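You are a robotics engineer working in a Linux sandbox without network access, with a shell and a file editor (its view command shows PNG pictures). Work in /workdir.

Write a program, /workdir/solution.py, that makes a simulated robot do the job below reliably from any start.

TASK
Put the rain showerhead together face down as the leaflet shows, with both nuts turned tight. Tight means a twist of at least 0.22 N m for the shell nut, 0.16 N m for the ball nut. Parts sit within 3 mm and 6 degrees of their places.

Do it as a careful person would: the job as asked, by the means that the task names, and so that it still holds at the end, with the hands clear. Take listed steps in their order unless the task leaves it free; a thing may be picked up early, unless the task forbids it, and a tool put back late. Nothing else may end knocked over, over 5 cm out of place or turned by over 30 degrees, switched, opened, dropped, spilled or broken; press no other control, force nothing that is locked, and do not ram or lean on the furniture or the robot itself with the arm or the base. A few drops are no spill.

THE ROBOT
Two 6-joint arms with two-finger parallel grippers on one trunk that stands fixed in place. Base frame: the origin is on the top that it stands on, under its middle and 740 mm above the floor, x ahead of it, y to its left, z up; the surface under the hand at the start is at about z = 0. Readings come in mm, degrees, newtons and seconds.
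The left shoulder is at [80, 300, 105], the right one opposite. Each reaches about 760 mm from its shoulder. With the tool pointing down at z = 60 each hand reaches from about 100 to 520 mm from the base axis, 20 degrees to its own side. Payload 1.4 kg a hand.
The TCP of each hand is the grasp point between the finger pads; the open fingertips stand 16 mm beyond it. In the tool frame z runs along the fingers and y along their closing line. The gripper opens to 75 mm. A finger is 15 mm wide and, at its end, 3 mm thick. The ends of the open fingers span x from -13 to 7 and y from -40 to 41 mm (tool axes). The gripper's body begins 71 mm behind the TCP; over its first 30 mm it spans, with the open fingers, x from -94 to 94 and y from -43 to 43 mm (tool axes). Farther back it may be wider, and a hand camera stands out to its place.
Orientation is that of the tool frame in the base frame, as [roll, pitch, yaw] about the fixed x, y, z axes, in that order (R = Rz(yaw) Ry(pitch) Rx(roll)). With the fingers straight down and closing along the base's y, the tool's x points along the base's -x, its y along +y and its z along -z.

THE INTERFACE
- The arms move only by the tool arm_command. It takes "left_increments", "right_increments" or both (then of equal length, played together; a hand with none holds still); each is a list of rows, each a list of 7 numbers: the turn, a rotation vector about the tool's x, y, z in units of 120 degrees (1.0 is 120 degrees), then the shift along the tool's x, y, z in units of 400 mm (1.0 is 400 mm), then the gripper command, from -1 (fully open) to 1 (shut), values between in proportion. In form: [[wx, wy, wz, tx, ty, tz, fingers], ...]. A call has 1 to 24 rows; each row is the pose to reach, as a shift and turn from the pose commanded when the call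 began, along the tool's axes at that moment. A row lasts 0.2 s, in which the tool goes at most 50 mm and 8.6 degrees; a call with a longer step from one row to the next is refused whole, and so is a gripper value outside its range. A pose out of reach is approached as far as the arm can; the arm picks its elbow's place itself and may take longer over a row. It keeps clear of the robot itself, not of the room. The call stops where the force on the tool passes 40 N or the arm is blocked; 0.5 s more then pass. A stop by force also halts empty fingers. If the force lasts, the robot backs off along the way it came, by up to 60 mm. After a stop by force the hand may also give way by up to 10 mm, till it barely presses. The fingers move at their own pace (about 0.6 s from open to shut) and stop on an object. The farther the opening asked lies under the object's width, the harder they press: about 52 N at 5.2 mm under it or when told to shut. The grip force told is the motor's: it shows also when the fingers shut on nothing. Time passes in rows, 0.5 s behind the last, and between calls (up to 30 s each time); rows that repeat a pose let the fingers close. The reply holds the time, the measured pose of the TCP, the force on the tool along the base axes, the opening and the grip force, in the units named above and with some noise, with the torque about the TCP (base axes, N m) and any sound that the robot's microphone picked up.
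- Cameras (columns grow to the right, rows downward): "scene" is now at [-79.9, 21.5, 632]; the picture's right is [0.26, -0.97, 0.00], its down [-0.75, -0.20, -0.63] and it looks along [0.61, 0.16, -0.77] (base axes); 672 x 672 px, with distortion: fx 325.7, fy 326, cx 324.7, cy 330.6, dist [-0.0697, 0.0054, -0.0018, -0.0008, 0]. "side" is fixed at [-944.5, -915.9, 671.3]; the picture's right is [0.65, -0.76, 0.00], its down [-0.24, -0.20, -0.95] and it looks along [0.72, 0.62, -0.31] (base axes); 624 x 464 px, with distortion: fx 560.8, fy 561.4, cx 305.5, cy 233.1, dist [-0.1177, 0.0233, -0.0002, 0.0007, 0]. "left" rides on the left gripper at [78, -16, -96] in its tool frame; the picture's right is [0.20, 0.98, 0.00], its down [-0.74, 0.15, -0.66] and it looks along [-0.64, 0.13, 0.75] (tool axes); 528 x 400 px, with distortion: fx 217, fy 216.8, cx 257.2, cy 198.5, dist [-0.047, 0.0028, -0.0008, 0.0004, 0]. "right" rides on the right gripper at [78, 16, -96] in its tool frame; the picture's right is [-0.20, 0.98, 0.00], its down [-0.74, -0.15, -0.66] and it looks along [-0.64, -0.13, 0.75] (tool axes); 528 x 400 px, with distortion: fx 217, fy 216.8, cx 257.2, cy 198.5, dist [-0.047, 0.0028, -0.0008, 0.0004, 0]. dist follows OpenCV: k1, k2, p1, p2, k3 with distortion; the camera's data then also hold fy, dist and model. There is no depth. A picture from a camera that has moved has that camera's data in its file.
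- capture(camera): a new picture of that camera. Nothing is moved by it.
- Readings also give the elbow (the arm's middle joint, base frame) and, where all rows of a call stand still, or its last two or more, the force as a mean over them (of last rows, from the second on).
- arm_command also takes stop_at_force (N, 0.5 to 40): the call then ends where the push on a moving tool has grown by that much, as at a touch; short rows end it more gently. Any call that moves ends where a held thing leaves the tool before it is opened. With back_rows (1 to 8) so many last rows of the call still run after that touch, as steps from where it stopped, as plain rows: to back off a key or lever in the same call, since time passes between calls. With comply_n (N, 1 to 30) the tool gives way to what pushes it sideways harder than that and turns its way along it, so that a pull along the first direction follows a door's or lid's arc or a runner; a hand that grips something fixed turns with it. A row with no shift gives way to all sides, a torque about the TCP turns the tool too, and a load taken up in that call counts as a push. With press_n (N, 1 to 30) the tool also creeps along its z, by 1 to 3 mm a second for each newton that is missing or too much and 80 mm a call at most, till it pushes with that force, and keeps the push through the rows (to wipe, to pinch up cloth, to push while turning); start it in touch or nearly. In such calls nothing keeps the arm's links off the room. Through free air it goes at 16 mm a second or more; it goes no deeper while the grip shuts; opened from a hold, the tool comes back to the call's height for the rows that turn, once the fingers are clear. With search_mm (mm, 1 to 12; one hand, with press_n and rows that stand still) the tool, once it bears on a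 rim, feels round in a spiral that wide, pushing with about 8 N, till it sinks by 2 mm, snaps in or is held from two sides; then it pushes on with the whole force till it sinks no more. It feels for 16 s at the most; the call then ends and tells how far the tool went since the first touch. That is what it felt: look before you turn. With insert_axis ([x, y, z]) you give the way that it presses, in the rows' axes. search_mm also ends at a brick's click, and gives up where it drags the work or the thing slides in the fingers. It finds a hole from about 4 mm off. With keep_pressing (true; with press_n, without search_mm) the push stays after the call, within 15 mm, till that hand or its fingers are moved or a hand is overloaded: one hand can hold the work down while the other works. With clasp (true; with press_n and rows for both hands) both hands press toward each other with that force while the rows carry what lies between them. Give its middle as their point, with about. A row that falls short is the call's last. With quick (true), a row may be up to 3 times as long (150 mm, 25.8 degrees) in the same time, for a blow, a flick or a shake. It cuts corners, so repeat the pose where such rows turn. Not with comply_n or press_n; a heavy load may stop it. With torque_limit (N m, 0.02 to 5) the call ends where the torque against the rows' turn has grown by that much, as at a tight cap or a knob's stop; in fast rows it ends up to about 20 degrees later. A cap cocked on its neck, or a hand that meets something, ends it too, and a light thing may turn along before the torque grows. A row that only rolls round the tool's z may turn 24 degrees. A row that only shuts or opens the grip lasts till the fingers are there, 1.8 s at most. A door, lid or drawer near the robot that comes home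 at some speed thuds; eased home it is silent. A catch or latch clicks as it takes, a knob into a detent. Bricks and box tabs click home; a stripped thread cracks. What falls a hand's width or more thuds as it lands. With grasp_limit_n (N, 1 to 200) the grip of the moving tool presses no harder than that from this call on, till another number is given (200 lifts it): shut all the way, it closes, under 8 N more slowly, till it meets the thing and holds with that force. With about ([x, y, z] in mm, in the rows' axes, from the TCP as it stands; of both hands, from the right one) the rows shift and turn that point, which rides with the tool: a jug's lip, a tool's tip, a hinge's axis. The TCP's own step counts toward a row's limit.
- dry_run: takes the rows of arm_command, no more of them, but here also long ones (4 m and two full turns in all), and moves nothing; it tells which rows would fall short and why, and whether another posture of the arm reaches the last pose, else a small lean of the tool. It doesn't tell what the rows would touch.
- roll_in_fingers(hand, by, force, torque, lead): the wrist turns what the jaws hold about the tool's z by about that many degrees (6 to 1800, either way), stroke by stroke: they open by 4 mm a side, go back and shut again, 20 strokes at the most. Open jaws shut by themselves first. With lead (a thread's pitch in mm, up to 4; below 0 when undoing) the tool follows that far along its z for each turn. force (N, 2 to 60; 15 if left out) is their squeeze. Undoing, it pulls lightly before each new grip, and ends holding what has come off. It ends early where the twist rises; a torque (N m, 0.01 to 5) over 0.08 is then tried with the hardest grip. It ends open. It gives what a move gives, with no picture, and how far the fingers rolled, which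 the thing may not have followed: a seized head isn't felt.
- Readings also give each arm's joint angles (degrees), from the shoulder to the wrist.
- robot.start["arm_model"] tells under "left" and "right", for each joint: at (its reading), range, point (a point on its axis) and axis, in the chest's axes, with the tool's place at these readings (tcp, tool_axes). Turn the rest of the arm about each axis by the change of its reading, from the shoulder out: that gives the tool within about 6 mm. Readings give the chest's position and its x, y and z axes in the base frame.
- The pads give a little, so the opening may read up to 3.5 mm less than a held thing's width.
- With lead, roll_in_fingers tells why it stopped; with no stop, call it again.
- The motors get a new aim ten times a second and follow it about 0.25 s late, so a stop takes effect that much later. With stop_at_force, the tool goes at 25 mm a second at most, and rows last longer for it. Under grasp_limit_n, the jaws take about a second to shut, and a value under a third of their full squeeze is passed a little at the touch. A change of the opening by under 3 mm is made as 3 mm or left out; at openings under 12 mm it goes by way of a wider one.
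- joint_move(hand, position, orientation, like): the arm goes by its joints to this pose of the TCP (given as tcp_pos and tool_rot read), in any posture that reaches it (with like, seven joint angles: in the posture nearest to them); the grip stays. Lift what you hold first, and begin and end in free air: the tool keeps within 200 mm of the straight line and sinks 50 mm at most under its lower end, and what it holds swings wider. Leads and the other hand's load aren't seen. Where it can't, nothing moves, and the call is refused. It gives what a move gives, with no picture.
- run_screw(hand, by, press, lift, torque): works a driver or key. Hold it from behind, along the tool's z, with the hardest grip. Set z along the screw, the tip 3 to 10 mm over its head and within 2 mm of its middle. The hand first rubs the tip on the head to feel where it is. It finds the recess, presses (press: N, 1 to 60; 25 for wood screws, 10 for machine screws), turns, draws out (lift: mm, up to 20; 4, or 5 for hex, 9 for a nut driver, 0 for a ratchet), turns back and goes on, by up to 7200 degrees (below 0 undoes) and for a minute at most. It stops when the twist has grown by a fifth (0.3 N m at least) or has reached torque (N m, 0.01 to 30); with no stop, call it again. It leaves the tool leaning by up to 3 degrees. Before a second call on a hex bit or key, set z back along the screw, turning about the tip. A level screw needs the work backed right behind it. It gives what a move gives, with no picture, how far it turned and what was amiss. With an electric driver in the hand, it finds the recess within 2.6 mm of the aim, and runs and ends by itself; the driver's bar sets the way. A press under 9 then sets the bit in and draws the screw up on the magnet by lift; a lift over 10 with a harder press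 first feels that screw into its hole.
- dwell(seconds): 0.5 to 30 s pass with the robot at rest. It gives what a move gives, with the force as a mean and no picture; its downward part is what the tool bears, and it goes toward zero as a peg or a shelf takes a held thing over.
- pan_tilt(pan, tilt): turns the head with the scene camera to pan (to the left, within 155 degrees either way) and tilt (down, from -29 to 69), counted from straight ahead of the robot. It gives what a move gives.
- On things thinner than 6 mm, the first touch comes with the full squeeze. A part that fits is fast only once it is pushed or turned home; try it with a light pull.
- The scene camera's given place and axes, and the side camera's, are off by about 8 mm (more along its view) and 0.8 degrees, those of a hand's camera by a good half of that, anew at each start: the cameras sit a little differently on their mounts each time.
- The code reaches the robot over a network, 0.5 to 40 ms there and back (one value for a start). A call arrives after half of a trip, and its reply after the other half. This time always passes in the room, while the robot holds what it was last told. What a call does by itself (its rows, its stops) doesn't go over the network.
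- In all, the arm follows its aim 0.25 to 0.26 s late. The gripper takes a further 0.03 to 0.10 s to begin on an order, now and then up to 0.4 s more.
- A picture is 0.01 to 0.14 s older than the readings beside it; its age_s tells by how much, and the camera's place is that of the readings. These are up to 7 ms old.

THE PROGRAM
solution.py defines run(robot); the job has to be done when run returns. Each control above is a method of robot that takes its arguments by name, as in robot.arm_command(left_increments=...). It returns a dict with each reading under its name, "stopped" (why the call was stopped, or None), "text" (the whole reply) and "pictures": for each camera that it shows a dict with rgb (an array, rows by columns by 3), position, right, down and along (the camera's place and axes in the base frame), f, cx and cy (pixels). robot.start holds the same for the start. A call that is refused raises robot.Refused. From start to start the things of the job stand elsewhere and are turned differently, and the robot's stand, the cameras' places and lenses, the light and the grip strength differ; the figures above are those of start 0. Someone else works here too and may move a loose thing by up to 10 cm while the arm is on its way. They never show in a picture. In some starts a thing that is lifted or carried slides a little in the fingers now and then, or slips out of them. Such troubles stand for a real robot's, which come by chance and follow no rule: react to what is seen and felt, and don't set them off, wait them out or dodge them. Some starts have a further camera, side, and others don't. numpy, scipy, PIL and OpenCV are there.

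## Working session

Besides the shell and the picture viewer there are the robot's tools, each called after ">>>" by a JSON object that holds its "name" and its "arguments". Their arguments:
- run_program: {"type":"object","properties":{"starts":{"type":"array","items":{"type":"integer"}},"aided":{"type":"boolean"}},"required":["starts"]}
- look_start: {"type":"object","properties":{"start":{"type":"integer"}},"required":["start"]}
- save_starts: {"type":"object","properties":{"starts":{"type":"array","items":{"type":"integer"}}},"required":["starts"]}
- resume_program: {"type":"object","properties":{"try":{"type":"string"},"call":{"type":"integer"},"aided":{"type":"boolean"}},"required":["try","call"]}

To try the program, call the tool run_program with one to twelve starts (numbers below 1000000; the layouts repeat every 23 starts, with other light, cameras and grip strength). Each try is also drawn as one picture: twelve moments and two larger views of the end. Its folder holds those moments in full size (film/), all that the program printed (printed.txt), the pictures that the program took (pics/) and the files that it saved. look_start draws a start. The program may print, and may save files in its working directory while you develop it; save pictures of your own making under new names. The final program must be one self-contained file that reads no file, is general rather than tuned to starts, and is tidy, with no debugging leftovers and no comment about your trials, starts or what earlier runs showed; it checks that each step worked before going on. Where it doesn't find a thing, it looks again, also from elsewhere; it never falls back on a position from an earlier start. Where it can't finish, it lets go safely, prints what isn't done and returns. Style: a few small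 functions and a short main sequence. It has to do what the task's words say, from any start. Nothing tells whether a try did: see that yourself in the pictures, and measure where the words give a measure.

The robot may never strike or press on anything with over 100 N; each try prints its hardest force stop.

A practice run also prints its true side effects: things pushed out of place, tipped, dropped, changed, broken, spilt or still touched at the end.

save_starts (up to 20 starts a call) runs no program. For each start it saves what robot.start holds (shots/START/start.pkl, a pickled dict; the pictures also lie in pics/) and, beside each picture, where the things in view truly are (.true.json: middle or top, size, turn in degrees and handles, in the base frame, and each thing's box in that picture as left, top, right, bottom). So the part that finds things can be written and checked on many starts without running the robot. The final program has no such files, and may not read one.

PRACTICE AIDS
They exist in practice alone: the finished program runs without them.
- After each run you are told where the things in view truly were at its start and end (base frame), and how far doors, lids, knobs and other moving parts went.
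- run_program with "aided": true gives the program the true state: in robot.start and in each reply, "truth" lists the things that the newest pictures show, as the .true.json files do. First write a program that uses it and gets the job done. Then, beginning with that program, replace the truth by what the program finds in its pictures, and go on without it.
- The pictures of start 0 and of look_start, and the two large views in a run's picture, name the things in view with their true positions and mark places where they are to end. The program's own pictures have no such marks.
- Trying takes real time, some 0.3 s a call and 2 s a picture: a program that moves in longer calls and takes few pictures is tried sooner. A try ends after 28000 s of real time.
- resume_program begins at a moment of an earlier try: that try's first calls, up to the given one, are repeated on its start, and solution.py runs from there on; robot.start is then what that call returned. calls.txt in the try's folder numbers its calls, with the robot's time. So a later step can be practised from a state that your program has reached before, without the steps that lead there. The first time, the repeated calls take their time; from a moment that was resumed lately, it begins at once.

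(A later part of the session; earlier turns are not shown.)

```bash
cd /workdir && cat src/e_arm.py src/g_handling.py
```

```text
from d_world import *

# -------------------------------------------------------------------- arms

FRICTION = np.array([0.4, 0.95, 0.9, 0.65, 0.55, 0.55])   # how far a joint trails its aim
OFFSET = np.array([0.7, 0.7, 1.0, 3.5, 2.0, 4.0])         # how far its zero may be out
SAG = np.array([0, 0.04, 0.04, 0.35, 0.7, 0.3])           # how far it gives for each N m
BACKLASH = np.array([0.11, 0.04, 0, 0.05, 0.09, 0.09])
WANDER = np.array([0.08, 0.06, 0.06, 0.1, 0.1, 0.1])      # what these leave unexplained
FIXTURES = [(0, 0, 30, 700), (0, 0, 55, 60)] + [(x, y, 55, 140) for x, y, _ in BASES.values()]


class Trouble(Exception):
    """A step did not work out."""


def camera_pose(data):
    U, _, V = np.linalg.svd(np.array([data["right"], data["down"], data["along"]], float).T)
    return pose(data["position"], U @ V)


def eased(start, end):
    """A path between two sets of joint angles that starts and ends gently."""
    distance = norm(forward(end)[:3, 3] - forward(start)[:3, 3])
    count = int(max(distance / 40, np.abs(end - start).max() / 9, norm(difference(forward(start), forward(end))[3:]) / 10)) + 2
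    return [start + (end - start) * (1 - np.cos(np.pi * (k + 1) / count)) / 2 for k in range(count)]


class Arm(Body):
    """An arm; as a body it is the tool frame, where it truly is."""

    def __init__(self, world, robot, hand):
        self.robot, self.hand, self.base = robot, hand, BASES[hand]
        self.inward = -np.sign(self.base[1])
        foot = Body(world, pose(self.base, turn([0.15, -0.9, 0])), [12, 8, 5, 0.3, 0.4, 0.1])
        super().__init__(world, np.eye(4), np.r_[OFFSET, SAG / 2 + 0.02, [0.04] * 6, WANDER], foot)
        self.errors = np.array([np.zeros(6), SAG, -BACKLASH, np.zeros(6)])
        self.lead = np.array([-FRICTION, FRICTION])
        self.q = self.aim = self.angles(robot.start)
        self.side, self.fingers, self.load = np.zeros(6), -1.0, None
        self.read(robot.start)
        mount = inverse(pose(self.base) @ forward(self.q)) @ camera_pose(robot.start["pictures"][hand])
        self.camera = Body(world, mount, [3.5, 3.5, 7, 0.35, 0.35, 0.35], self)
        world.arms.append(self)

    def angles(self, reply):
        R = Rotation.from_euler("xyz", reply[self.hand + "_tool_rot"], degrees=True).as_matrix()
        return joints_for(pose(reply[self.hand + "_tcp_pos"] - self.base, R))

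    def read(self, reply):
        q = self.angles(reply)
        kept = 0.95 * np.exp(-np.abs(q - self.q) / 15)
        scale = np.ones(len(self.world.spread))
        scale[self.slot][-6:] = kept
        self.world.spread *= np.outer(scale, scale)
        self.errors[3] *= kept
        self.loosen(np.r_[np.zeros(18), WANDER * np.sqrt(1 - kept ** 2)])
        self.side, self.q, self.gap = self.causes(q)[2], q, reply[self.hand + "_finger_gap"]
        self.adjust(np.zeros(24))

    def causes(self, q):
        return np.array([np.ones(6), gravity_torques(q), np.clip(self.side + (q - self.q) / 0.2, -1, 1), np.ones(6)])

    def true_angles(self, q):
        return q + np.sum(self.errors * self.causes(q), axis=0)

    def adjust(self, change):
        self.errors += change.reshape(4, 6)
        self.T = forward(self.true_angles(self.q))

    def freedom(self):
        q = self.true_angles(self.q)
        J = np.array([difference(self.T, forward(q + step)) for step in np.eye(6) * 0.01]).T * 100
        return np.hstack([J * cause for cause in self.causes(self.q)])

    def pose_at(self, q):
        return self.parent.T @ forward(self.true_angles(q))

    def joints_to(self, T):
        wanted = joints_for(inverse(self.parent.T) @ T)
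        q = wanted - (self.true_angles(self.q) - self.q)
        return q + wanted - self.true_angles(q)

    def look(self, *parts):
        """Takes a picture and learns from the parts; gives those that were found."""
        self.picture = Picture(self.robot.capture(camera=self.hand)["pictures"][self.hand])
        return self.world.observe(self.picture, self.camera, parts)

    def room(self, T, gap=None, ignore=()):
        """The least distance from the hand at T, and what it holds, to anything else."""
        balls = gripper_balls(self.gap if gap is None else gap)
        if self.load:
            rim = apply(self.load.T, circle(self.load.shape.radius * 0.9, 0)[:, :3])
            balls = np.vstack([balls, np.c_[rim, np.zeros(len(rim))]])
        centres, radii = apply(T, balls[:, :3]), balls[:, 3]
        posts = list(FIXTURES)
        for part in self.world.parts:
            if part.known and part not in ignore and not part.hangs_from(self):
                x, y, z = part.position()
                posts += [(x, y, radius, z + height) for radius, height in part.shape.tiers]
        posts = np.array(posts)
        beside, above = norm(centres[:, None, :2] - posts[:, :2]) - posts[:, 2], centres[:, 2:] - posts[:, 3]
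        gaps = [np.maximum(beside, above).min(1) - radii, centres[:, 2] - radii + 25 * (balls[:, 2] > -40)]
        for other in self.world.arms:
            if other is not self and other not in ignore:
                theirs = gripper_balls(other.gap)
                gaps.append((norm(centres[:, None] - apply(other.pose(), theirs[:, :3])) - theirs[:, 3]).min(1) - radii)
        return np.min(gaps)

    def call(self, control, **arguments):
        reply = getattr(self.robot, control)(**arguments)
        for arm in self.world.arms:
            arm.read(reply)
        return reply

    def set_aim(self, aim):
        """Aims at joint angles outright, whatever the arm was aiming at before."""
        T = pose(self.base) @ forward(aim)
        angles = Rotation.from_matrix(T[:3, :3]).as_euler("xyz", degrees=True)
        self.call("joint_move", hand=self.hand, position=T[:3, 3].tolist(), orientation=angles.tolist())
        self.aim = aim

    def play(self, aims, **options):
        aims = np.clip(aims, JOINT_LOW, JOINT_HIGH)
        for chunk in np.array_split(aims, (len(aims) + 23) // 24):
            steps = np.array([difference(forward(self.aim), forward(q)) for q in chunk])
            rows = np.c_[steps[:, 3:] / 120, steps[:, :3] / 400, np.full(len(steps), self.fingers)]
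            reply = self.call("arm_command", **{self.hand + "_increments": rows.tolist()}, **options)
            self.aim = self.q if reply["stopped"] else chunk[-1]
            if reply["stopped"]:
                raise Trouble(f"the {self.hand} arm stopped: {reply['stopped']}")

    def led(self, q, sides):
        """The aim that takes the joints to q when they come from these sides."""
        return q + self.lead.mean(0) + sides * (self.lead[1] - self.lead[0]) / 2

    def follow(self, path, free=True):
        """Goes through joint angles, leading each joint by its friction; in free air that is learnt anew."""
        path = np.vstack([self.q, path])
        steps = np.diff(path, axis=0)
        sides = np.sign(steps) * (np.ptp(path, axis=0) > 0.25)
        aims = [self.led(path[0], 0.6 * sides[0]), *self.led(path[1:], sides)]
        self.play(aims + aims[-1:], quick=True)
        if free:
            for j in np.flatnonzero((self.q - path[-min(len(path), 5)]) * sides[-1] > 0.3):
                self.lead[int(sides[-1, j] > 0), j] += 0.35 * np.clip(path[-1, j] - self.q[j], -0.6, 0.6)

    def straight(self, T, pace=12.0, free=True):
        start = self.pose()
        change = difference(start, T)
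        count = int(max(norm(change[:3]) / pace, norm(change[3:]) / 6)) + 2
        self.follow([self.joints_to(nudged(start, change * (k + 1) / count)) for k in range(count)], free)

    def lifted(self, q, height):
        """Joint angles with the TCP at least that high: straight above, or else by leaning back."""
        T = forward(q)
        rise = height - T[2, 3]
        if rise < 5:
            return q
        above = joints_for(raised(T, rise))
        if spare_travel(above) > 3 and above[2] > 25:
            return above
        return self.lifted(q - [0, 4, 0, 1, 0, 0], height)

    def travel(self, T):
        """Goes to T over whatever is in the way."""
        goal = self.joints_to(T)
        needed = min(18, self.room(self.pose()) - 2, self.room(T) - 2)
        for height in (0, 75, 110, 145, 180, 215):
            stops = [self.q, self.lifted(self.q, height), self.lifted(goal, height), goal]
            legs = [(a, b) for a, b in zip(stops, stops[1:]) if a is not b]
            if all(self.room(self.pose_at(q)) >= needed for a, b in legs
                   for q in np.linspace(a, b, 2 * len(eased(a, b)))):
                break
        self.follow([q for a, b in legs for q in eased(a, b)])

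    def wrist_correction(self, T, point):
        """The turns of shoulder, wrist pitch and wrist yaw that take a point of the tool to where T has it."""
        here = apply(self.pose(), point)
        q = self.true_angles(self.q)
        J = np.array([apply(self.parent.T @ forward(q + 0.1 * np.eye(6)[j]), point) - here for j in (1, 3, 4)]).T * 10
        turns = np.linalg.solve(J, apply(T, point) - here)
        return turns, turns * norm(J.T)

    def poise(self, T, point, height, tolerance):
        """Waits that high over T, so that the shoulder alone brings the point down on its place.

        A joint can't creep: for a small correction it backs away and comes again."""
        for attempt in range(8):
            turns, misses = self.wrist_correction(T, point)
            goal = self.joints_to(T) - [0, height * turns[0] / misses[0], 0, 0, 0, 0]
            askew = np.abs(difference(self.pose(), self.pose_at(goal))[3:]).max()
            if askew > 1.5 or abs(misses[0] - height) > 0.6 * height or norm(misses[1:]) > 5:
                self.straight(self.pose_at(goal))
                continue
            change = np.r_[0, 0, 0, turns[1:] * (np.abs(misses[1:]) > tolerance), 0]
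            if not change.any():
                break
            back = [self.q - 0.6 * np.sign(change) * (np.abs(change) < 0.5)]
            self.follow([(self.q + back[0]) / 2, back[0], (back[0] + self.q + change) / 2, self.q + change])

    def dip(self, T, point, beyond=0.0):
        """Lowers the shoulder till the point is as low as T has it, or beyond; gives the height left."""
        turns, misses = self.wrist_correction(T, point)
        change = np.r_[0, turns[0] * (1 + beyond / misses[0]), 0, 0, 0, 0]
        self.follow([self.q + change * share for share in (0.4, 0.75, 1)], free=not beyond)
        return (apply(self.pose(), point) - apply(T, point))[2]

    def open(self, gap=75.0):
        self.fingers = 1 - min(gap, 75) / 37.5
        self.play([self.aim] * 2)

    def shut(self, force):
        self.fingers = 1.0
        self.play([self.aim] * 3, grasp_limit_n=force)
from e_arm import *

# ---------------------------------------------------------------- handling

WORK_SPOT = np.array([230.0, 0.0, 0.0])
LOOSE = 1e3

# Where each part is held: its width there, the height of the fingertips, and the force.
GRIPS = {
    "face plate": (26, 50, 45), "jet ring": (48, 3, 15), "nozzle pad": (12.3, 10, 15),
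    "spreader disc": (39.7, 5.5, 30), "stem seal": (38, 1.5, 12), "back shell": (42, 25, 40),
    "shell nut": (42, 2.5, 30), "flow limiter": (18, 6, 15), "ball seat": (25.8, 2, 15),
    "ball joint": (20.6, 23, 25), "ball nut": (35, 8, 30), "inlet strainer": (19, 9.5, 15),
}


def other_arm(arm):
    return next(each for each in arm.world.arms if each is not arm)


def nearer_arm(world, position):
    return min(world.arms, key=lambda arm: norm(position - arm.base))


def rest(arm):
    facing = -5 * arm.inward
    T = pointing(arm.base + heading(facing) * 190 + UP * 140, facing, 10)
    if norm(T[:3, 3] - arm.position()) > 20:
        arm.travel(T)


def watch(arm, target, distance=150):
    """Points an idle hand's camera at the target from the side."""
    facing = 80 * arm.inward
    T = pointing(target * [1, 1, 0] - heading(facing) * distance + UP * (0.6 * target[2] + 65), facing, 38)
    if norm(T[:3, 3] - arm.position()) > 15:
        arm.travel(T)


def calibrate_mount(arm):
    """Finds how the camera sits on the hand from the outline of the fingers, held up against the room."""
    facing = 15 * arm.inward
    arm.follow(eased(arm.q, joints_for(pointing(heading(facing) * 230 + UP * 330, facing, 65))))
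    for depths in (np.arange(-18, 19, 3), [0]):
        arm.look()
        expected, H = arm.seen_from(arm.camera)
        spread = H @ arm.world.spread @ H.T
        marks = mirrored(FINGER_EDGES + np.eye(7)[1] * arm.gap / 2)
        tries = [arm.picture.slide(raised(expected, depth), marks, spread) for depth in depths]
        found = arm.picture.refine(max(tries, key=lambda each: each[1])[0], marks, expected, spread)
        if found.agreement > 0.6:
            arm.world.learn(arm, arm.camera, found.T, found.information, found.tug)


def awkwardness(arm, T, gap=None, ignore=()):
    """How near the pose is to the joints' ends or to other things; over 100 it won't do."""
    q = arm.joints_to(T)
    spare = min(spare_travel(q), (q[2] - 17) / 3)
    if spare < 1:
        return 1000 - spare
    room = arm.room(T, gap, ignore)
    return 3 * max(8 - spare, 0) + 3 * max(10 - room, 0) + 100 * (room < 0) + abs(q[5]) / 10 + abs(q[4]) / 5


def grasp_pose(part, facing, lean):
    """The tool pose that holds an upright part, and the point of the tool that lies on its axis."""
    pinch = TIP + [lean / 12, 0, 0]
    height = GRIPS[part.name][1] + (5.7 - pinch[0]) * np.sin(np.radians(lean))
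    return pointing(part.position() + UP * height, facing, lean) @ pose(-pinch), pinch


def choose_grasp(arm, part, leans, later=lambda held: 0):
    """The facing and lean that suit best, here and where the part goes later, with what they cost."""
    gap, options = GRIPS[part.name][0] + 20, []
    for lean in leans:
        for twist in range(-105, 106, 15):
            facing = bearing(part.position() - arm.base) + twist
            T = grasp_pose(part, facing, lean)[0]
            cost = awkwardness(arm, T, gap, [part]) + abs(lean - leans[0]) / 2
            options.append((cost + (later(inverse(T) @ part.pose()) if cost < 100 else 1000), facing, lean))
    return min(options)


def neighbours(part, count=4):
    others = [each for each in part.world.parts if each.known and each.parent is None and each is not part]
    return sorted(others, key=lambda each: norm(each.position() - part.position()))[:count]


def pick(arm, part, facing, lean):
    width, _, force = GRIPS[part.name]
    arm.fingers = -1.0
    T = grasp_pose(part, facing, lean)[0]
    arm.travel(arm.pose_at(arm.lifted(arm.joints_to(T), part.position()[2] + part.shape.height + 45)))
    if part not in arm.look(part, *neighbours(part)):
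        raise Trouble(f"the {part.name} is not where it was")
    T, pinch = grasp_pose(part, facing, lean)
    arm.fingers = 1 - (width + 20) / 37.5
    arm.poise(T, pinch, 6, 3)
    if not arm.look(part):
        raise Trouble(f"the {part.name} is not between the fingers")
    T, pinch = grasp_pose(part, facing, lean)
    arm.poise(T, pinch, 6, 0.9)
    if arm.dip(T, pinch) > 1.3:
        arm.dip(T, pinch)
    arm.shut(force)
    if not -4 < arm.gap - width < 1.5:
        raise Trouble(f"the fingers did not close on the {part.name}")
    part.attach(arm)
    arm.load = part
    part.T = part.T @ upright((0, 0, 0), -bearing(inverse(part.T)[:3, 1]) * 0)
    part.loosen([1, 1, 0.5, 1.5, 1.5, 2])
    arm.follow(eased(arm.q, arm.lifted(arm.q, arm.T[2, 3] + 35)))
    if not arm.look(part):
        raise Trouble(f"the {part.name} is not in the hand")


def let_go(arm, parent=None):
    part, arm.load = arm.load, None
    part.attach(parent)
    arm.open(GRIPS[part.name][0] + 14)
    part.loosen([1, 1, 1, 1.5, 1.5, 2])


def set_down(arm, position, facing):
    """Sets what the hand holds on the table."""
    part = arm.load
    turned = facing - bearing(-inverse(part.T)[:3, 0])
    T = upright(position, turned) @ inverse(part.T)
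    arm.travel(raised(T, 30))
    arm.poise(T, part.T[:3, 3], 6, 5)
    arm.dip(T, part.T[:3, 3], beyond=2)
    let_go(arm)
    lies_flat(part)
    arm.follow(eased(arm.q, arm.lifted(arm.q, part.shape.height + 45)))
    if not arm.look(part):
        raise Trouble(f"the {part.name} did not stay where it was put")


def lies_flat(part):
    part.assume(None, upright(part.position() * [1, 1, 0], bearing(part.T[:3, 0])), [LOOSE, LOOSE, 0.1, 0.05, 0.05, LOOSE])


def best_turn(arm, held, places, turns):
    """The cost and the turn on the plate at which a part, held like this, is best brought to these places."""
    plate = arm.world.plate
    ignore = [each for each in arm.world.parts if each.hangs_from(plate) or each.parent is None] + arm.world.arms
    return min((max(awkwardness(arm, plate.pose() @ upright((0, 0, 0), turned) @ pose(place) @ inverse(held), 30, ignore)
                    for place in places), turned) for turned in turns)


def insert(arm, turned, mouth, depth, tolerance=0.3):
    """Brings the held part to the mouth of its place and that deep into it."""
    part, plate, helper = arm.load, arm.world.plate, other_arm(arm)
    fitted = [each for each in arm.world.parts if each.parent is plate]

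    def target():
        return plate.pose() @ upright((0, 0, 0), turned) @ pose(mouth) @ inverse(part.T), part.T[:3, 3]

    for attempt in range(6):
        arm.poise(*target(), 4, 3)
        for each in (arm, helper):
            each.look(plate, part, *fitted)
        arm.poise(*target(), 4, tolerance)
        if arm.dip(*target(), beyond=depth + 2) < -min(depth - 1, 3):
            return
        plate.loosen([0.5, 0.5, 0, 0, 0, 0.5])
        part.loosen([0.3, 0.3, 0.3, 1, 1, 1])
    raise Trouble(f"the {part.name} would not go in")
```

```bash
cd /workdir && cat dev/h.py dev/x3.py dev/rec.py dev/plot.py dev/base.py solution.py
```

```text
"dev harness: tracing, truth comparison, checkpoints"
import os; os.environ['OMP_NUM_THREADS']=os.environ['OPENBLAS_NUM_THREADS']='1'
import sys,pickle,time,glob,traceback,types,numpy as np,cv2
sys.path[:0]=['/workdir/dev']
from rec import Rec
cv2.setNumThreads(1)
np.set_printoptions(precision=1,suppress=True,linewidth=200)
def source():
    import re
    return '\n'.join(re.sub(r'^from [a-z]_\w+ import \*\n','',open(f).read(),flags=re.M) for f in sorted(glob.glob('/workdir/src/?_*.py')))
def module(text=None):
    S=types.ModuleType('S'); sys.modules['S']=S; text=text or source(); f=os.path.abspath('S.py') if 'runs' in os.getcwd() else '/tmp/S.py'
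    open(f,'w').write(text); exec(compile(text,f,'exec'),S.__dict__); return S
G=types.SimpleNamespace(depth=0,r=None,f=None,clock=0,truth={})
def say(*a):
    print(f'{G.r.n:4d}{G.clock:5.0f} '+' '*G.depth+' '.join(map(short,a)),file=G.f,flush=True)
def short(a):
    if isinstance(a,np.ndarray): return str(a[:3,3] if a.shape==(4,4) else a if a.size<10 else '..')
    if isinstance(a,float): return f'{a:.2f}'
    if isinstance(a,(tuple,list)): return '('+','.join(map(short,a[:5]))+')'
    if hasattr(a,'hand'): return a.hand[0].upper()
    if hasattr(a,'name') and isinstance(a.name,str): return a.name.replace(' ','_')
    return str(a) if isinstance(a,(str,int,bool,type(None),np.bool_,np.integer)) else '.'
def trace(owner,name,before=False,extra=None):
    fn=getattr(owner,name,None)
    if fn is None: return
    def w(*a,**k):
        if before: say('>'+name,*a,*k.values())
        G.depth+=1; n=G.r.n
        try: r=fn(*a,**k)
        except Exception as e:
            G.depth-=1
            if not getattr(e,'told',0): say('!'+name,repr(e)); e.told=1
            raise
        G.depth-=1
        if not before or r is not None or extra: say(name,*([] if before else [*a,*k.values()]),'=',r,f'[{G.r.n-n}]',*(extra(*a,**k) if extra else []))
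        return r
    setattr(owner,name,w)
def true(part):
    T=[t for t in G.r.truth or [] if t['name']==part.name]
    if not T: return None
    c=part.pose()[:3]@np.r_[part.shape.middle,1]; return min(T,key=lambda t:np.linalg.norm(c-t['centre']))
def cmp(part):
    t=true(part); c=part.pose()[:3]@np.r_[part.shape.middle,1]; tilt=np.degrees(np.arccos(min(1,part.pose()[2,2])))
    return f"{part.name}: est {c} tilt {tilt:.1f}"+(f" true {np.array(t['centre']).astype(int)} y{t['yaw']:.0f} t{t['tilt']}" if t else '')
def hook(S,robot):
    r=G.r=Rec(robot); G.f=open('trace.txt','w'); G.S=S
    call=S.Arm.call
    def c(s,control,**k):
        G.reply=rep=call(s,control,**k); G.clock=rep['clock']
        for l in rep['text'].split('\n'):
            if not l.startswith(('left_','right_','clock','chest','head','left joints','right joints')): say('TEXT',l)
        return rep
    S.Arm.call=c
    match=S.World.match; G.ms=[]
    def m(s,pic,cam,part,*a,**k):
        f=match(s,pic,cam,part,*a,**k)
        if f: G.ms.append((part,f))
        return f
    S.World.match=m
    observe=S.World.observe
    def o(s,pic,cam,parts,*a,**k):
        G.ms=[]; seen=observe(s,pic,cam,parts,*a,**k)
        if parts: say('look',cam.parent if hasattr(cam.parent,'hand') else 'S',*[f"{'' if p in seen else '#'}{p.name.split()[0][:2]}{p.name.split()[1][:4]}:{f.agreement:.2f}/{f.surprise:.0f}"+(f'/c{f.colour:.1f}' if f.colour<.8 else '') for p,f in G.ms])
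        r.note('seen',[(p.name,p in seen,f.T,f.marks.astype(np.float32),f.agreement) for p,f in G.ms]); return seen
    S.World.observe=o
    trace(S.Arm,'poise',extra=lambda s,T,p,*a,**k:[s.wrist_correction(T,p)[1]])
    trace(S.Arm,'dip',extra=lambda s,T,p,*a,**k:[s.wrist_correction(T,p)[1],np.array(G.reply[s.hand+'_wrist_force']),cmp(s.load) if s.load else ''])
    trace(S.Arm,'shut',extra=lambda s,f:[s.gap,G.reply[s.hand+'_gripper_force']])
    trace(S.Arm,'travel',extra=lambda s,T:[s.position()-T[:3,3]])
    for n in 'pick set_down insert calibrate_mount fit screw relocate fetch survey search drag verify press recover'.split(): trace(S,n,True)
    for n in 'choose_grasp'.split(): trace(S,n)
    return r
def checkpoint(world,tag=''):
    class P(pickle.Pickler):
        def persistent_id(s,o): return 'robot' if o is G.r else 'none' if isinstance(o,G.S.Picture) else ('shape',[k for k,v in G.S.SHAPES.items() if v is o][0]) if isinstance(o,G.S.Shape) else None
    P(open(f'ck_{G.r.n}.pkl','wb')).dump(world); say('CHECKPOINT',G.r.n,tag)
def restore(f):
    class U(pickle.Unpickler):
        def persistent_load(s,i): return G.r if i=='robot' else None if i=='none' else sys.modules['S'].SHAPES[i[1]]
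    if G.r: G.r.n=int(f.split('_')[-1][:-4])
    return U(open(f,'rb')).load()
def aided_world(S,r):
    w=S.World(); arms=[S.Arm(w,r,h) for h in S.BASES]; T=list(r.truth)
    def more():
        for t in r.truth:
            if not any(u['name']==t['name'] and (t['name']!='nozzle pad' or S.norm(np.subtract(u['centre'],t['centre']))<40) for u in T): T.append(t)
    for a in arms: a.set_aim(a.q-[0,4,0,0,0,0]); S.calibrate_mount(a); more()
    for a in arms: S.rest(a); a.look(); more()
    for t in T:
        p=S.Part(w,t['name']); p.known=True; w.parts.append(p); p.reset(S.upright(np.array(t['centre'])*[1,1,0],t['yaw']),[1,1,.1,.05,.05,2])
        if t['name']=='face plate': w.plate=p
    for a in arms:
        for az,tw,lean,rad in ((40,-40,5,230),(25,50,20,260),(-15,20,0,230),(10,-50,20,280)):
            a.travel(S.pointing(a.base+S.heading(az*a.inward)*rad+S.UP*140,(az+tw)*a.inward,lean))
            a.look(*sorted([p for p in w.parts if S.norm(p.position()-a.camera.position())<480],key=lambda p:(p.shape.colour in(None,'black'),S.norm(p.position()-a.camera.position()))))
        S.rest(a); say(a,a.errors[0],a.parent.T[:3,3]-a.base)
    return w
from h import *
S=module(); globals().update({k:v for k,v in vars(S).items() if k[0]!='_' and k!='run'})
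def fit(w,part,mouth,depth,seat,turns):
    arm=nearer_arm(w,part.position()); S.rest(other_arm(arm)); plate=w.plate; mouth=np.array(mouth,float); seat=np.array(seat,float)
    places=[mouth+UP*20,seat]
    cost,facing,lean=S.choose_grasp(arm,part,(0,15,25) if 'nut' in part.name else (15,0,25,35,45),lambda held:S.best_turn(arm,held,places,turns)[0])
    S.pick(arm,part,facing,lean); say(cmp(part),'held',part.T[:3,3])
    c,turned=S.best_turn(arm,part.T,places,turns)
    at=lambda p:plate.pose()@upright((0,0,0),turned)@pose(p)@inverse(part.T)
    arm.travel(at(mouth+UP*20)); S.watch(other_arm(arm),plate.position()+mouth*UP,190 if part.name=='nozzle pad' else 150)
    arm.look(plate,part)
    S.insert(arm,turned,mouth,depth); say(cmp(plate))
    if mouth[2]-seat[2]>12:
        arm.straight(at(seat+UP*8),free=False); say(cmp(part)); other_arm(arm).look(plate,part)
    arm.dip(at(seat),part.T[:3,3],beyond=6); other_arm(arm).look(plate,part)
    S.let_go(arm,plate); part.loosen([0,0,2,0,0,0]); say(cmp(part))
    arm.straight(raised(arm.pose(),30)); arm.look(plate,part); other_arm(arm).look(plate,part); say('DONE',cmp(part),part.T[:3,3],cmp(plate))
    arm.straight(raised(arm.pose(),max(1,110-arm.position()[2])),25)
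    checkpoint(w,part.name); return turned
def run(robot):
    r=hook(S,robot); w=aided_world(S,r); checkpoint(w); plate=w.plate
    P=lambda n:[p for p in w.parts if p.name==n]
    arm=nearer_arm(w,plate.position()); c,f,l=S.choose_grasp(arm,plate,(15,25,35)); S.pick(arm,plate,f,l); S.set_down(arm,WORK_SPOT,bearing(WORK_SPOT-arm.base)); say(cmp(plate)); checkpoint(w)
    R=range(0,360,15)
    fit(w,P('jet ring')[0],(0,0,76),8,(0,0,3),R)
    free=list(range(0,360,60))
    for p in P('nozzle pad'): free.remove(fit(w,p,(48,0,13),10,(48,0,3),free))
    fit(w,P('spreader disc')[0],(0,0,75),8,(0,0,11),range(0,360,60))
    fit(w,P('stem seal')[0],(0,0,76),8,(0,0,25),R)
    fit(w,P('back shell')[0],(0,0,56),8,(0,0,13),R)
    fit(w,P('shell nut')[0],(0,0,76),8,(0,0,55),R)
"""dev only: wraps the robot and logs every call"""
import pickle, time
class Rec:
    def __init__(s,robot):
        s._r=robot; s.start=robot.start; s.Refused=robot.Refused; s.n=0; s.truth=robot.start.get('truth')
        s.f=open('calls.pkl','wb'); s.t0=time.time(); s.note('start',s._slim(robot.start))
    def _slim(s,r):
        d={k:v for k,v in r.items() if k!='pictures'}
        d['pictures']={c:{k:v for k,v in p.items() if k!='rgb'} for c,p in r.get('pictures',{}).items()}
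        return d
    def note(s,tag,data):
        pickle.dump(dict(n=s.n,name=tag,data=data,t=time.time()-s.t0),s.f); s.f.flush()
    def __getattr__(s,name):
        fn=getattr(s._r,name)
        def call(**kw):
            s.n+=1
            r=fn(**kw)
            if r.get('truth') is not None: s.truth=r['truth']
            s.note(name,dict(args=kw,reply=s._slim(r)))
            for p in r.get('pictures',{}).values(): p['n']=s.n
            return r
        return call
def load(run):
    out=[]
    with open(run+'/calls.pkl','rb') as f:
        while True:
            try: out.append(pickle.load(f))
            except (EOFError,pickle.UnpicklingError): return out
def pics(run,want=None):
    "pictures with the last readings before them"
    import cv2,glob,os
    files=sorted(glob.glob(run+'/pics/*.png'),key=lambda f:int(os.path.basename(f).split('_')[0])); files=[f for f in files if not os.path.basename(f).startswith('000_')]
    L=load(run); last=L[0]['data']; out=[]; hist=[last]; tag=None
    for e in L[1:]:
        if e['name']=='tag': tag=e['data']
        if not isinstance(e['data'],dict) or 'reply' not in e['data']: continue
        r=e['data']['reply']
        if 'clock' in r: last=r; hist.append(r)
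        if e['name']=='capture':
            c=e['data']['args']['camera']; p=dict(r['pictures'][c]); p['n']=e['n']
            f=files[len(out)]; assert c in os.path.basename(f)
            if want is None or want(e['n'],tag,c): p['rgb']=cv2.imread(f)[...,::-1].copy()
            out.append(dict(cam=c,pic=p,read=last,hist=hist[-12:],file=f,truth=r.get('truth'),n=e['n'],tag=tag))
    return out
import numpy as np, cv2
COL=[(255,80,0),(0,0,255),(0,160,0),(200,0,200),(0,160,200),(90,90,90)]
def plot(series,title='',w=600,h=260,dots=True,lines=True):
    im=np.full((h,w,3),255,np.uint8)
    xs=np.concatenate([s[0] for s in series]); ys=np.concatenate([s[1] for s in series])
    x0,x1,y0,y1=xs.min(),xs.max(),np.nanmin(ys),np.nanmax(ys); y1+=1e-9;x1+=1e-9
    f=lambda x,y:(int(45+(x-x0)/(x1-x0)*(w-55)),int(h-20-(y-y0)/(y1-y0)*(h-40)))
    def ticks(a,b):
        st=10**np.floor(np.log10((b-a)/3)); st*= 1 if (b-a)/st<8 else 2 if (b-a)/st<16 else 5
        return np.arange(np.ceil(a/st),np.floor(b/st)+1)*st
    for y in ticks(y0,y1): cv2.line(im,f(x0,y),f(x1,y),(220,220,220)); cv2.putText(im,f'{y:.3g}',(2,f(x0,y)[1]+4),0,.38,(0,0,0))
    for x in ticks(x0,x1): cv2.line(im,f(x,y0),f(x,y1),(220,220,220)); cv2.putText(im,f'{x:.3g}',(f(x,y0)[0]-8,h-5),0,.38,(0,0,0))
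    for (x,y),c in zip(series,COL*5):
        P=[f(a,b) for a,b in zip(x,y) if np.isfinite(b)]
        if lines: cv2.polylines(im,[np.array(P)],False,c,1,cv2.LINE_AA)
        if dots: [cv2.circle(im,p,2,c,-1) for p in P]
    cv2.putText(im,title,(50,13),0,.45,(0,0,0)); return im
def grid(ims,n):
    ims=list(ims)
    while len(ims)%n: ims.append(ims[0]*0)
    return np.vstack([np.hstack(ims[i:i+n]) for i in range(0,len(ims),n)])
import sys; sys.path.insert(0,'/workdir/dev')
from kin import *
import cv2, pickle, json, time
def K(p): return np.array([[p['f'],0,p['cx']],[0,p['fy'],p['cy']],[0,0,1.]])
def camR(p): return np.array([p['right'],p['down'],p['along']],float).T
def rays(p,uv):
    n=cv2.undistortPoints(np.array(uv,float).reshape(-1,1,2),K(p),np.array(p['dist'],float)).reshape(-1,2)
    return np.c_[n,np.ones(len(n))]@camR(p).T
def back(p,uv,z=0):
    d=rays(p,uv); o=np.array(p['position']); return o+d*((z-o[2])/d[:,2])[:,None]
def proj(p,X):
    c=(np.array(X,float).reshape(-1,3)-p['position'])@camR(p)
    return cv2.projectPoints(c,np.zeros(3),np.zeros(3),K(p),np.array(p['dist'],float))[0].reshape(-1,2)
def start(s): return pickle.load(open(f'/workdir/shots/{s}/start.pkl','rb'))
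def truth(s):
    th={}
    for c in ['scene','left','right','side']:
        for t in json.load(open(f'/workdir/shots/{s}/pics/000_{c}.true.json'))['things']: th[(t['name'],tuple(t['centre']))]=t
    return [th[k] for k in sorted(th)]
def tool(yaw=0,lean=0,spin=0):
    "lean: fingers tilt outward along azimuth yaw; spin about the tool's own z"
    return rv([0,0,np.radians(yaw)])@RR([180,lean,180])@rv([0,0,np.radians(spin)])
class Arm:
    def __init__(s,robot,hand):
        s.r=robot; s.h=hand; s.k=Kin(robot.start,hand); s.last=robot.start; s.g=-1
        s.cp,s.cR=s.p,s.R
    @property
    def p(s): return np.array(s.last[s.h+'_tcp_pos'])
    @property
    def R(s): return RR(s.last[s.h+'_tool_rot'])
    @property
    def q(s): return np.array(s.last[s.h+'_joint angles'])[IDX]
    @property
    def F(s): return np.array(s.last[s.h+'_wrist_force'])
    @property
    def gap(s): return s.last[s.h+'_finger_gap']
    def jm(s,p,R):
        s.last=s.r.joint_move(hand=s.h,position=list(map(float,p)),orientation=list(map(float,rpy(R))))
        s.cp,s.cR=np.array(p,float),R
    def go(s,p,R=None,g=None,step=40,hold=0,**kw):
        if R is None: R=s.cR
        if g is not None: s.g=g
        d=s.cR.T@(np.array(p)-s.cp); w=Rot.from_matrix(s.cR.T@R).as_rotvec(degrees=True)
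        n=int(max(1,np.ceil(np.linalg.norm(d)/step),np.ceil(np.linalg.norm(w)/8)))
        rows=[list(np.r_[w/120*i/n,d/400*i/n,s.g]) for i in range(1,n+1)]
        rows+=[rows[-1]]*hold
        s.last=s.r.arm_command(**{s.h+'_increments':rows},**kw)
        s.cp,s.cR=np.array(p,float),R
        return s.last
    def pic(s): return s.r.capture(camera=s.h)['pictures'][s.h]
def feas(a,p,R,m=3):
    az=np.degrees(np.arctan2(p[1]-a.k.pt[0][1],p[0]-60))
    q0=np.array([az*(-1 if a.h=='left' else 1),20,90,60,90,0.])
    q,e=a.k.ik(np.array(p,float),R,q0)
    lo=a.k.rng[:,0]+m; lo[2]=15
    return e<0.1 and np.all(q>=lo) and np.all(q<=a.k.rng[:,1]-m)
def azim(a,p): return np.degrees(np.arctan2(p[1]-a.k.pt[0][1],p[0]-60))
def minlean(a,p,spin=0,l0=0):
    for l in range(l0,75,3):
        if feas(a,p,tool(azim(a,p),l,spin)): return l
    return None
LOG=[]
def snap(a,tag=''):
    p=a.pic(); LOG.append(dict(tag=tag,hand=a.h,pic=p,read={k:v for k,v in a.last.items() if k not in('pictures','text')},cmd=(a.cp,a.cR)))
    return p
def savelog(robot): pickle.dump(dict(log=LOG,start={k:v for k,v in robot.start.items()}),open('log.pkl','wb'))
def travel(a,p,R,zs=120):
    c=a.cp.copy()
    if c[2]<zs-1:
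        up=np.r_[c[:2],zs]; l=minlean(a,up); a.go(up,tool(azim(a,up),l,0))
    up=np.r_[p[:2],max(zs,p[2])]; l=minlean(a,up); a.go(up,tool(azim(a,up),l,0))
    a.go(p,R)
def finq(k,q,p,R):
    pp,Rr,J,_=k.fk(q,True)
    W=np.r_[[1/.1]*3,[1/np.radians(.05)]*3]
    A=np.vstack([J*W[:,None],np.eye(6)/np.radians(.035)])
    b=np.r_[W*np.r_[p-pp,Rot.from_matrix(R@Rr.T).as_rotvec()],np.zeros(6)]
    return q+np.degrees(np.linalg.lstsq(A,b,rcond=None)[0])
import sys; sys.path.insert(0,'/workdir/dev')
from x3 import run
```

```bash
cd /workdir && ls runs && cat runs/013_start13/trace.txt | cut -c1-220 && ls runs/013_start13 runs/013_start13/pics
```

```text
003_start0
004_start0
005_start0
006_start11
006_start2
007_start2
008_start2
009_start1
009_start10
009_start22
009_start3
009_start5
009_start8
010_start1
011_start13
012_start13
013_start13
   1    1 >calibrate_mount L
   5    4 >calibrate_mount R
   9   10 travel L [249.3 316.6 140. ] = None [1] [ 0.1 -2.7 -0.9]
  11   12 travel R [ 249.3 -316.6  140. ] = None [1] [ 0.6 -1.1 -2.4]
  13   14 travel L [236.2 152.2 140. ] = None [1] [-0.5  0.7 -1. ]
  14   14 look L stseal:0.91/2 nopad:0.77/5 shnut:0.94/1 nopad:0.89/1 nopad:0.86/1 spdisc:0.88/0 nopad:0.83/2 faplat:0.71/1 jering:0.89/0
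  15   18 travel L [295.6 190.1 140. ] = None [1] [-0.4  0.8 -1. ]
  16   18 look L nopad:0.79/1 baseat:0.92/0 nopad:0.82/1 nopad:0.83/0 nopad:0.80/0 faplat:0.86/1
  17   21 travel L [282.2 359.5 140. ] = None [1] [ 0.1  0.2 -0.5]
  18   21 look L shnut:0.90/0 stseal:0.89/1 spdisc:0.92/2 nopad:0.87/2 instra:0.72/0 bajoin:0.76/0 faplat:0.88/0
  19   24 travel L [335.7 251.4 140. ] = None [1] [ 0.5  0.2 -1.4]
  20   24 look L shnut:0.93/1/c0.6 nopad:0.87/0 spdisc:0.88/0 faplat:0.87/0 bajoin:0.55/2
  21   26 travel L [249.3 316.6 140. ] = None [1] [ 1.  0. -0.]
  21   26 L [ 0.2  0.5  0.4  3.   2.7 -6.3] [14.9 11.2  0.5]
  22   28 travel R [ 236.2 -152.2  140. ] = None [1] [-2.  -0.7 -3.4]
  23   28 look R nopad:0.90/1 nopad:0.87/2 fllimi:0.87/0 nopad:0.68/4 nopad:0.69/3 jering:0.86/0
  24   32 travel R [ 295.6 -190.1  140. ] = None [1] [ 0.2 -0.3  0.1]
  25   32 look R fllimi:0.78/3 nopad:0.76/1 nopad:0.87/2 nopad:0.85/0 nopad:0.77/1 jering:0.78/0
  26   35 travel R [ 282.2 -359.5  140. ] = None [1] [-0.6  0.8  0.3]
  27   35 look R nopad:0.87/1 fllimi:0.88/2 nopad:0.84/0 nopad:0.87/0 jering:0.82/0
  28   37 travel R [ 335.7 -251.4  140. ] = None [1] [ 0.4 -0.9  0. ]
  29   37 look R fllimi:0.84/1 nopad:0.82/0 jering:0.70/0
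  30   40 travel R [ 249.3 -316.6  140. ] = None [1] [-0.4  0.5  0.9]
  30   40 R [ 0.3  0.1 -0.  -2.5  1.5  2. ] [-7.9  1.4 -1. ]
  30   40 CHECKPOINT 30 
  30   40 choose_grasp L face_plate (15,25,35) = (1.00,-8.72,15) [0]
  30   40 >pick L face_plate -8.72 15
  31   42  travel L [415.7 245.2 116.2] = None [1] [-2.2  0.5  0.7]
  32   42  look L faplat:0.84/1 bajoin:0.86/1 instra:0.83/0 nopad:0.86/0
  33   44  poise L [415.2 245.5  66.9] [ 1.2  0.  16. ] 6 3 = None [1] [ 6.1 -1.5 -0.3]
  34   44  look L faplat:0.80/1
  34   44  poise L [415.2 245.5  66.9] [ 1.2  0.  16. ] 6 0.90 = None [0] [ 5.9 -0.7 -0.5]
  35   46  dip L [415.2 245.5  66.9] [ 1.2  0.  16. ] = 0.83 [1] [ 0.8  0.5 -0.6] [-4.1  0.2  0. ] 
  36   48  shut L 45 = None [1] 25.40 43.70
  38   49  look L faplat:0.79/1
  38   49 >set_down L [230.   0.   0.] -60.46
  39   53  travel L [229.1   1.9  97.5] = None [1] [-0.7  4.4 -9.1]
  47   64  poise L [229.1   1.9  67.5] [15.4 -0.4 65.7] 6 5 = None [8] [ 1.8 -5.1  0.8]
  48   65  dip L [229.1   1.9  67.5] [15.4 -0.4 65.7] 2 = 0.76 [1] [ 1.1 -5.5  0.2] [-0.9  2.7  1.6] face plate: est [228.1   4.2  38.8] tilt 0.8 true [228   5  38] y-70 t0
  51   68  look L faplat:0.83/7
  51   68 face plate: est [228.    4.2  38. ] tilt 0.0 true [228   5  38] y-70 t0
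  51   68 CHECKPOINT 51 
  52   71 travel L [249.3 316.6 140. ] = None [1] [0.2 0.5 0.8]
  52   71 choose_grasp R jet_ring (15,0,25,35,45) . = (1.72,27.97,15) [0]
  52   71 >pick R jet_ring 27.97 15
  53   74  travel R [489.1 -71.8  52.9] = None [1] [0.1 0.5 4.2]
  54   74  look R jering:0.71/0 nopad:0.83/1
  55   76  poise R [489.2 -72.1  19.9] [ 1.2  0.  16. ] 6 3 = None [1] [ 6.9  0.4 -0.2]
  56   76  look R jering:0.74/1
  56   76  poise R [489.2 -72.1  19.9] [ 1.2  0.  16. ] 6 0.90 = None [0] [6.8 0.4 0.5]
  57   78  dip R [489.2 -72.1  19.9] [ 1.2  0.  16. ] = 5.27 [1] [5.3 1.1 0.4] [-1.4 -0.4  2. ] 
  58   79  dip R [489.2 -72.1  19.9] [ 1.2  0.  16. ] = 2.40 [1] [2.3 1.6 0.2] [-6.  -3.1 -0.6] 
  59   82  shut R 15 = None [1] 42.90 11.50
  59   82 !pick Trouble('the fingers did not close on the jet ring')
runs/013_start13:
S.py
calls.pkl
calls.txt
ck_30.pkl
ck_51.pkl
film
film.png
pics
printed.txt
solution.py
trace.txt

runs/013_start13/pics:
000_left.json
000_left.png
000_right.json
000_right.png
000_scene.json
000_scene.png
000_side.json
000_side.png
003_left.json
003_left.png
004_left.json
004_left.png
008_right.json
008_right.png
009_right.json
009_right.png
011_left.json
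011_left.png
013_right.json
013_right.png
016_left.json
016_left.png
018_left.json
018_left.png
021_left.json
021_left.png
023_left.json
023_left.png
027_right.json
027_right.png
030_right.json
030_right.png
032_right.json
032_right.png
035_right.json
035_right.png
038_left.json
038_left.png
041_left.json
041_left.png
045_left.json
045_left.png
061_left.json
061_left.png
065_right.json
065_right.png
068_right.json
068_right.png
```

View /workdir/start0/pics/000_scene.png

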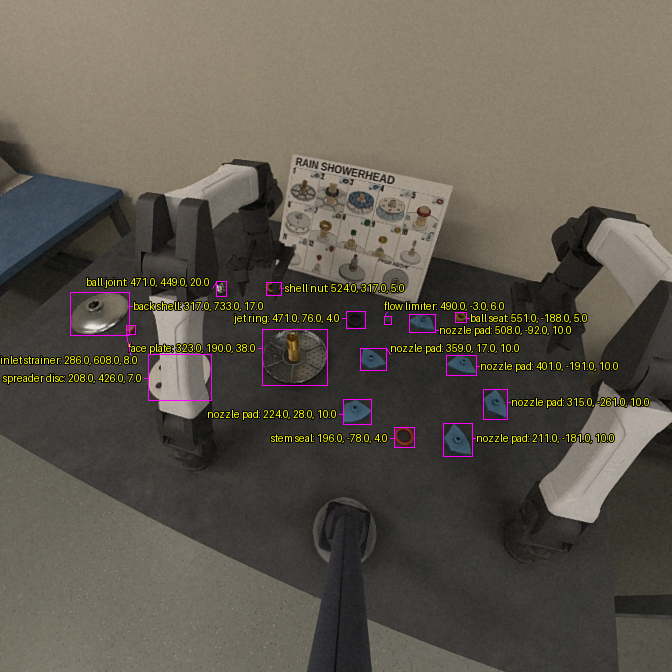

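```bash
cd /workdir && ls -la runs/013_start13/film && cat dev/ov.py && cat dev/crops.py && tail -5 runs/013_start13/calls.txt | cut -c1-400
```

```text
total 1984
drwxr-xr-x 2 agent agent   4096 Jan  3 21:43 .
drwxr-xr-x 4 agent agent   4096 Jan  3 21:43 ..
-rw-r--r-- 1 agent agent 172958 Jan  1  1970 00_0s.png
-rw-r--r-- 1 agent agent 167727 Jan  1  1970 01_7s.png
-rw-r--r-- 1 agent agent 164769 Jan  1  1970 02_21s.png
-rw-r--r-- 1 agent agent 165575 Jan  1  1970 03_26s.png
-rw-r--r-- 1 agent agent 166271 Jan  1  1970 04_32s.png
-rw-r--r-- 1 agent agent 166438 Jan  1  1970 05_37s.png
-rw-r--r-- 1 agent agent 162958 Jan  1  1970 06_53s.png
-rw-r--r-- 1 agent agent 163671 Jan  1  1970 07_58s.png
-rw-r--r-- 1 agent agent 163858 Jan  1  1970 08_64s.png
-rw-r--r-- 1 agent agent 166544 Jan  1  1970 09_71s.png
-rw-r--r-- 1 agent agent 166957 Jan  1  1970 10_82s.png
-rw-r--r-- 1 agent agent 174395 Jan  1  1970 11_82s.png
from cal1 import *
import glob
def crop(pic,T,marks,size=320,pad=1.25,dots=True):
    px,_=pic.marks(T,marks); c=(px.min(0)+px.max(0))/2; z=size/(np.ptp(px,axis=0).max()*pad+6)
    M=np.array([[-z,0,size/2+z*c[0]],[0,-z,size/2+z*c[1]]])
    im=cv2.warpAffine((255*np.clip(pic.rgb[...,::-1]/255,0,1)**.7).astype(np.uint8),M,(size,size),flags=cv2.INTER_CUBIC)
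    if dots:
        for u in px@M[:,:2].T+M[:,2]: cv2.circle(im,tuple(np.int32(u*16)),14,(0,255,0),-1,cv2.LINE_AA,4)
    return im
if __name__=='__main__':
    OBS=[(o['pic'],k,m,f) for f in sorted(glob.glob('dev/cal_*.pkl')) for o in pickle.load(open(f,'rb')) for k,m,ok in o['Ms']]
    ims=[]
    for name in sys.argv[1:]:
        O=sorted([o for o in OBS if o[1]==name],key=lambda o:norm(o[2].final[:3,3])/len(o[2].marks))
        for p,k,m,f in O[:18:3]: ims.append(crop(Picture(p),m.final,m.marks))
    cv2.imwrite('m1.png',grid(ims,6))
from base import *
D=pickle.load(open('/workdir/runs/005_start0/log.pkl','rb'))['log']
def up(im,f): return cv2.resize(im[::-1,::-1,::-1],None,fx=f,fy=f,interpolation=cv2.INTER_CUBIC)
sel=[0,1,12,13,18,19]
ims=[up(D[i]['pic']['rgb'][:300],1.6) for i in sel]
cv2.imwrite('/workdir/m1.png',np.vstack([np.hstack(ims[i:i+2]) for i in (0,2,4)]))
T=truth(0)+[dict(name='ball nut',centre=[418,517,16],size=[35,35,35])]
out=[]
for i,d in enumerate(D):
    if d['tag'] in('back shell','face plate','spreader disc'): continue
    if d['tag']=='nozzle pad' and i>26: continue
    c=min([t for t in T if t['name']==d['tag']],key=lambda t:np.linalg.norm(t['centre']-d['cmd'][0]))['centre']
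    u=proj(d['pic'],c)[0]
    im=cv2.getRectSubPix(d['pic']['rgb'],(110,110),tuple(u))
    im=up(im,3).copy(); im=np.clip(im*1.5,0,255).astype(np.uint8); cv2.putText(im,str(i),(3,20),0,.6,(0,255,255)); cv2.drawMarker(im,(165,165),(0,0,255),0,6); out.append(im)
while len(out)%6: out.append(out[0]*0)
cv2.imwrite('/workdir/m2.png',np.vstack([np.hstack(out[i:i+6]) for i in range(0,len(out),6)]))
55 76.3 s arm_command
56 76.3 s capture
57 77.9 s arm_command
58 79.4 s arm_command
59 82.0 s arm_command
```

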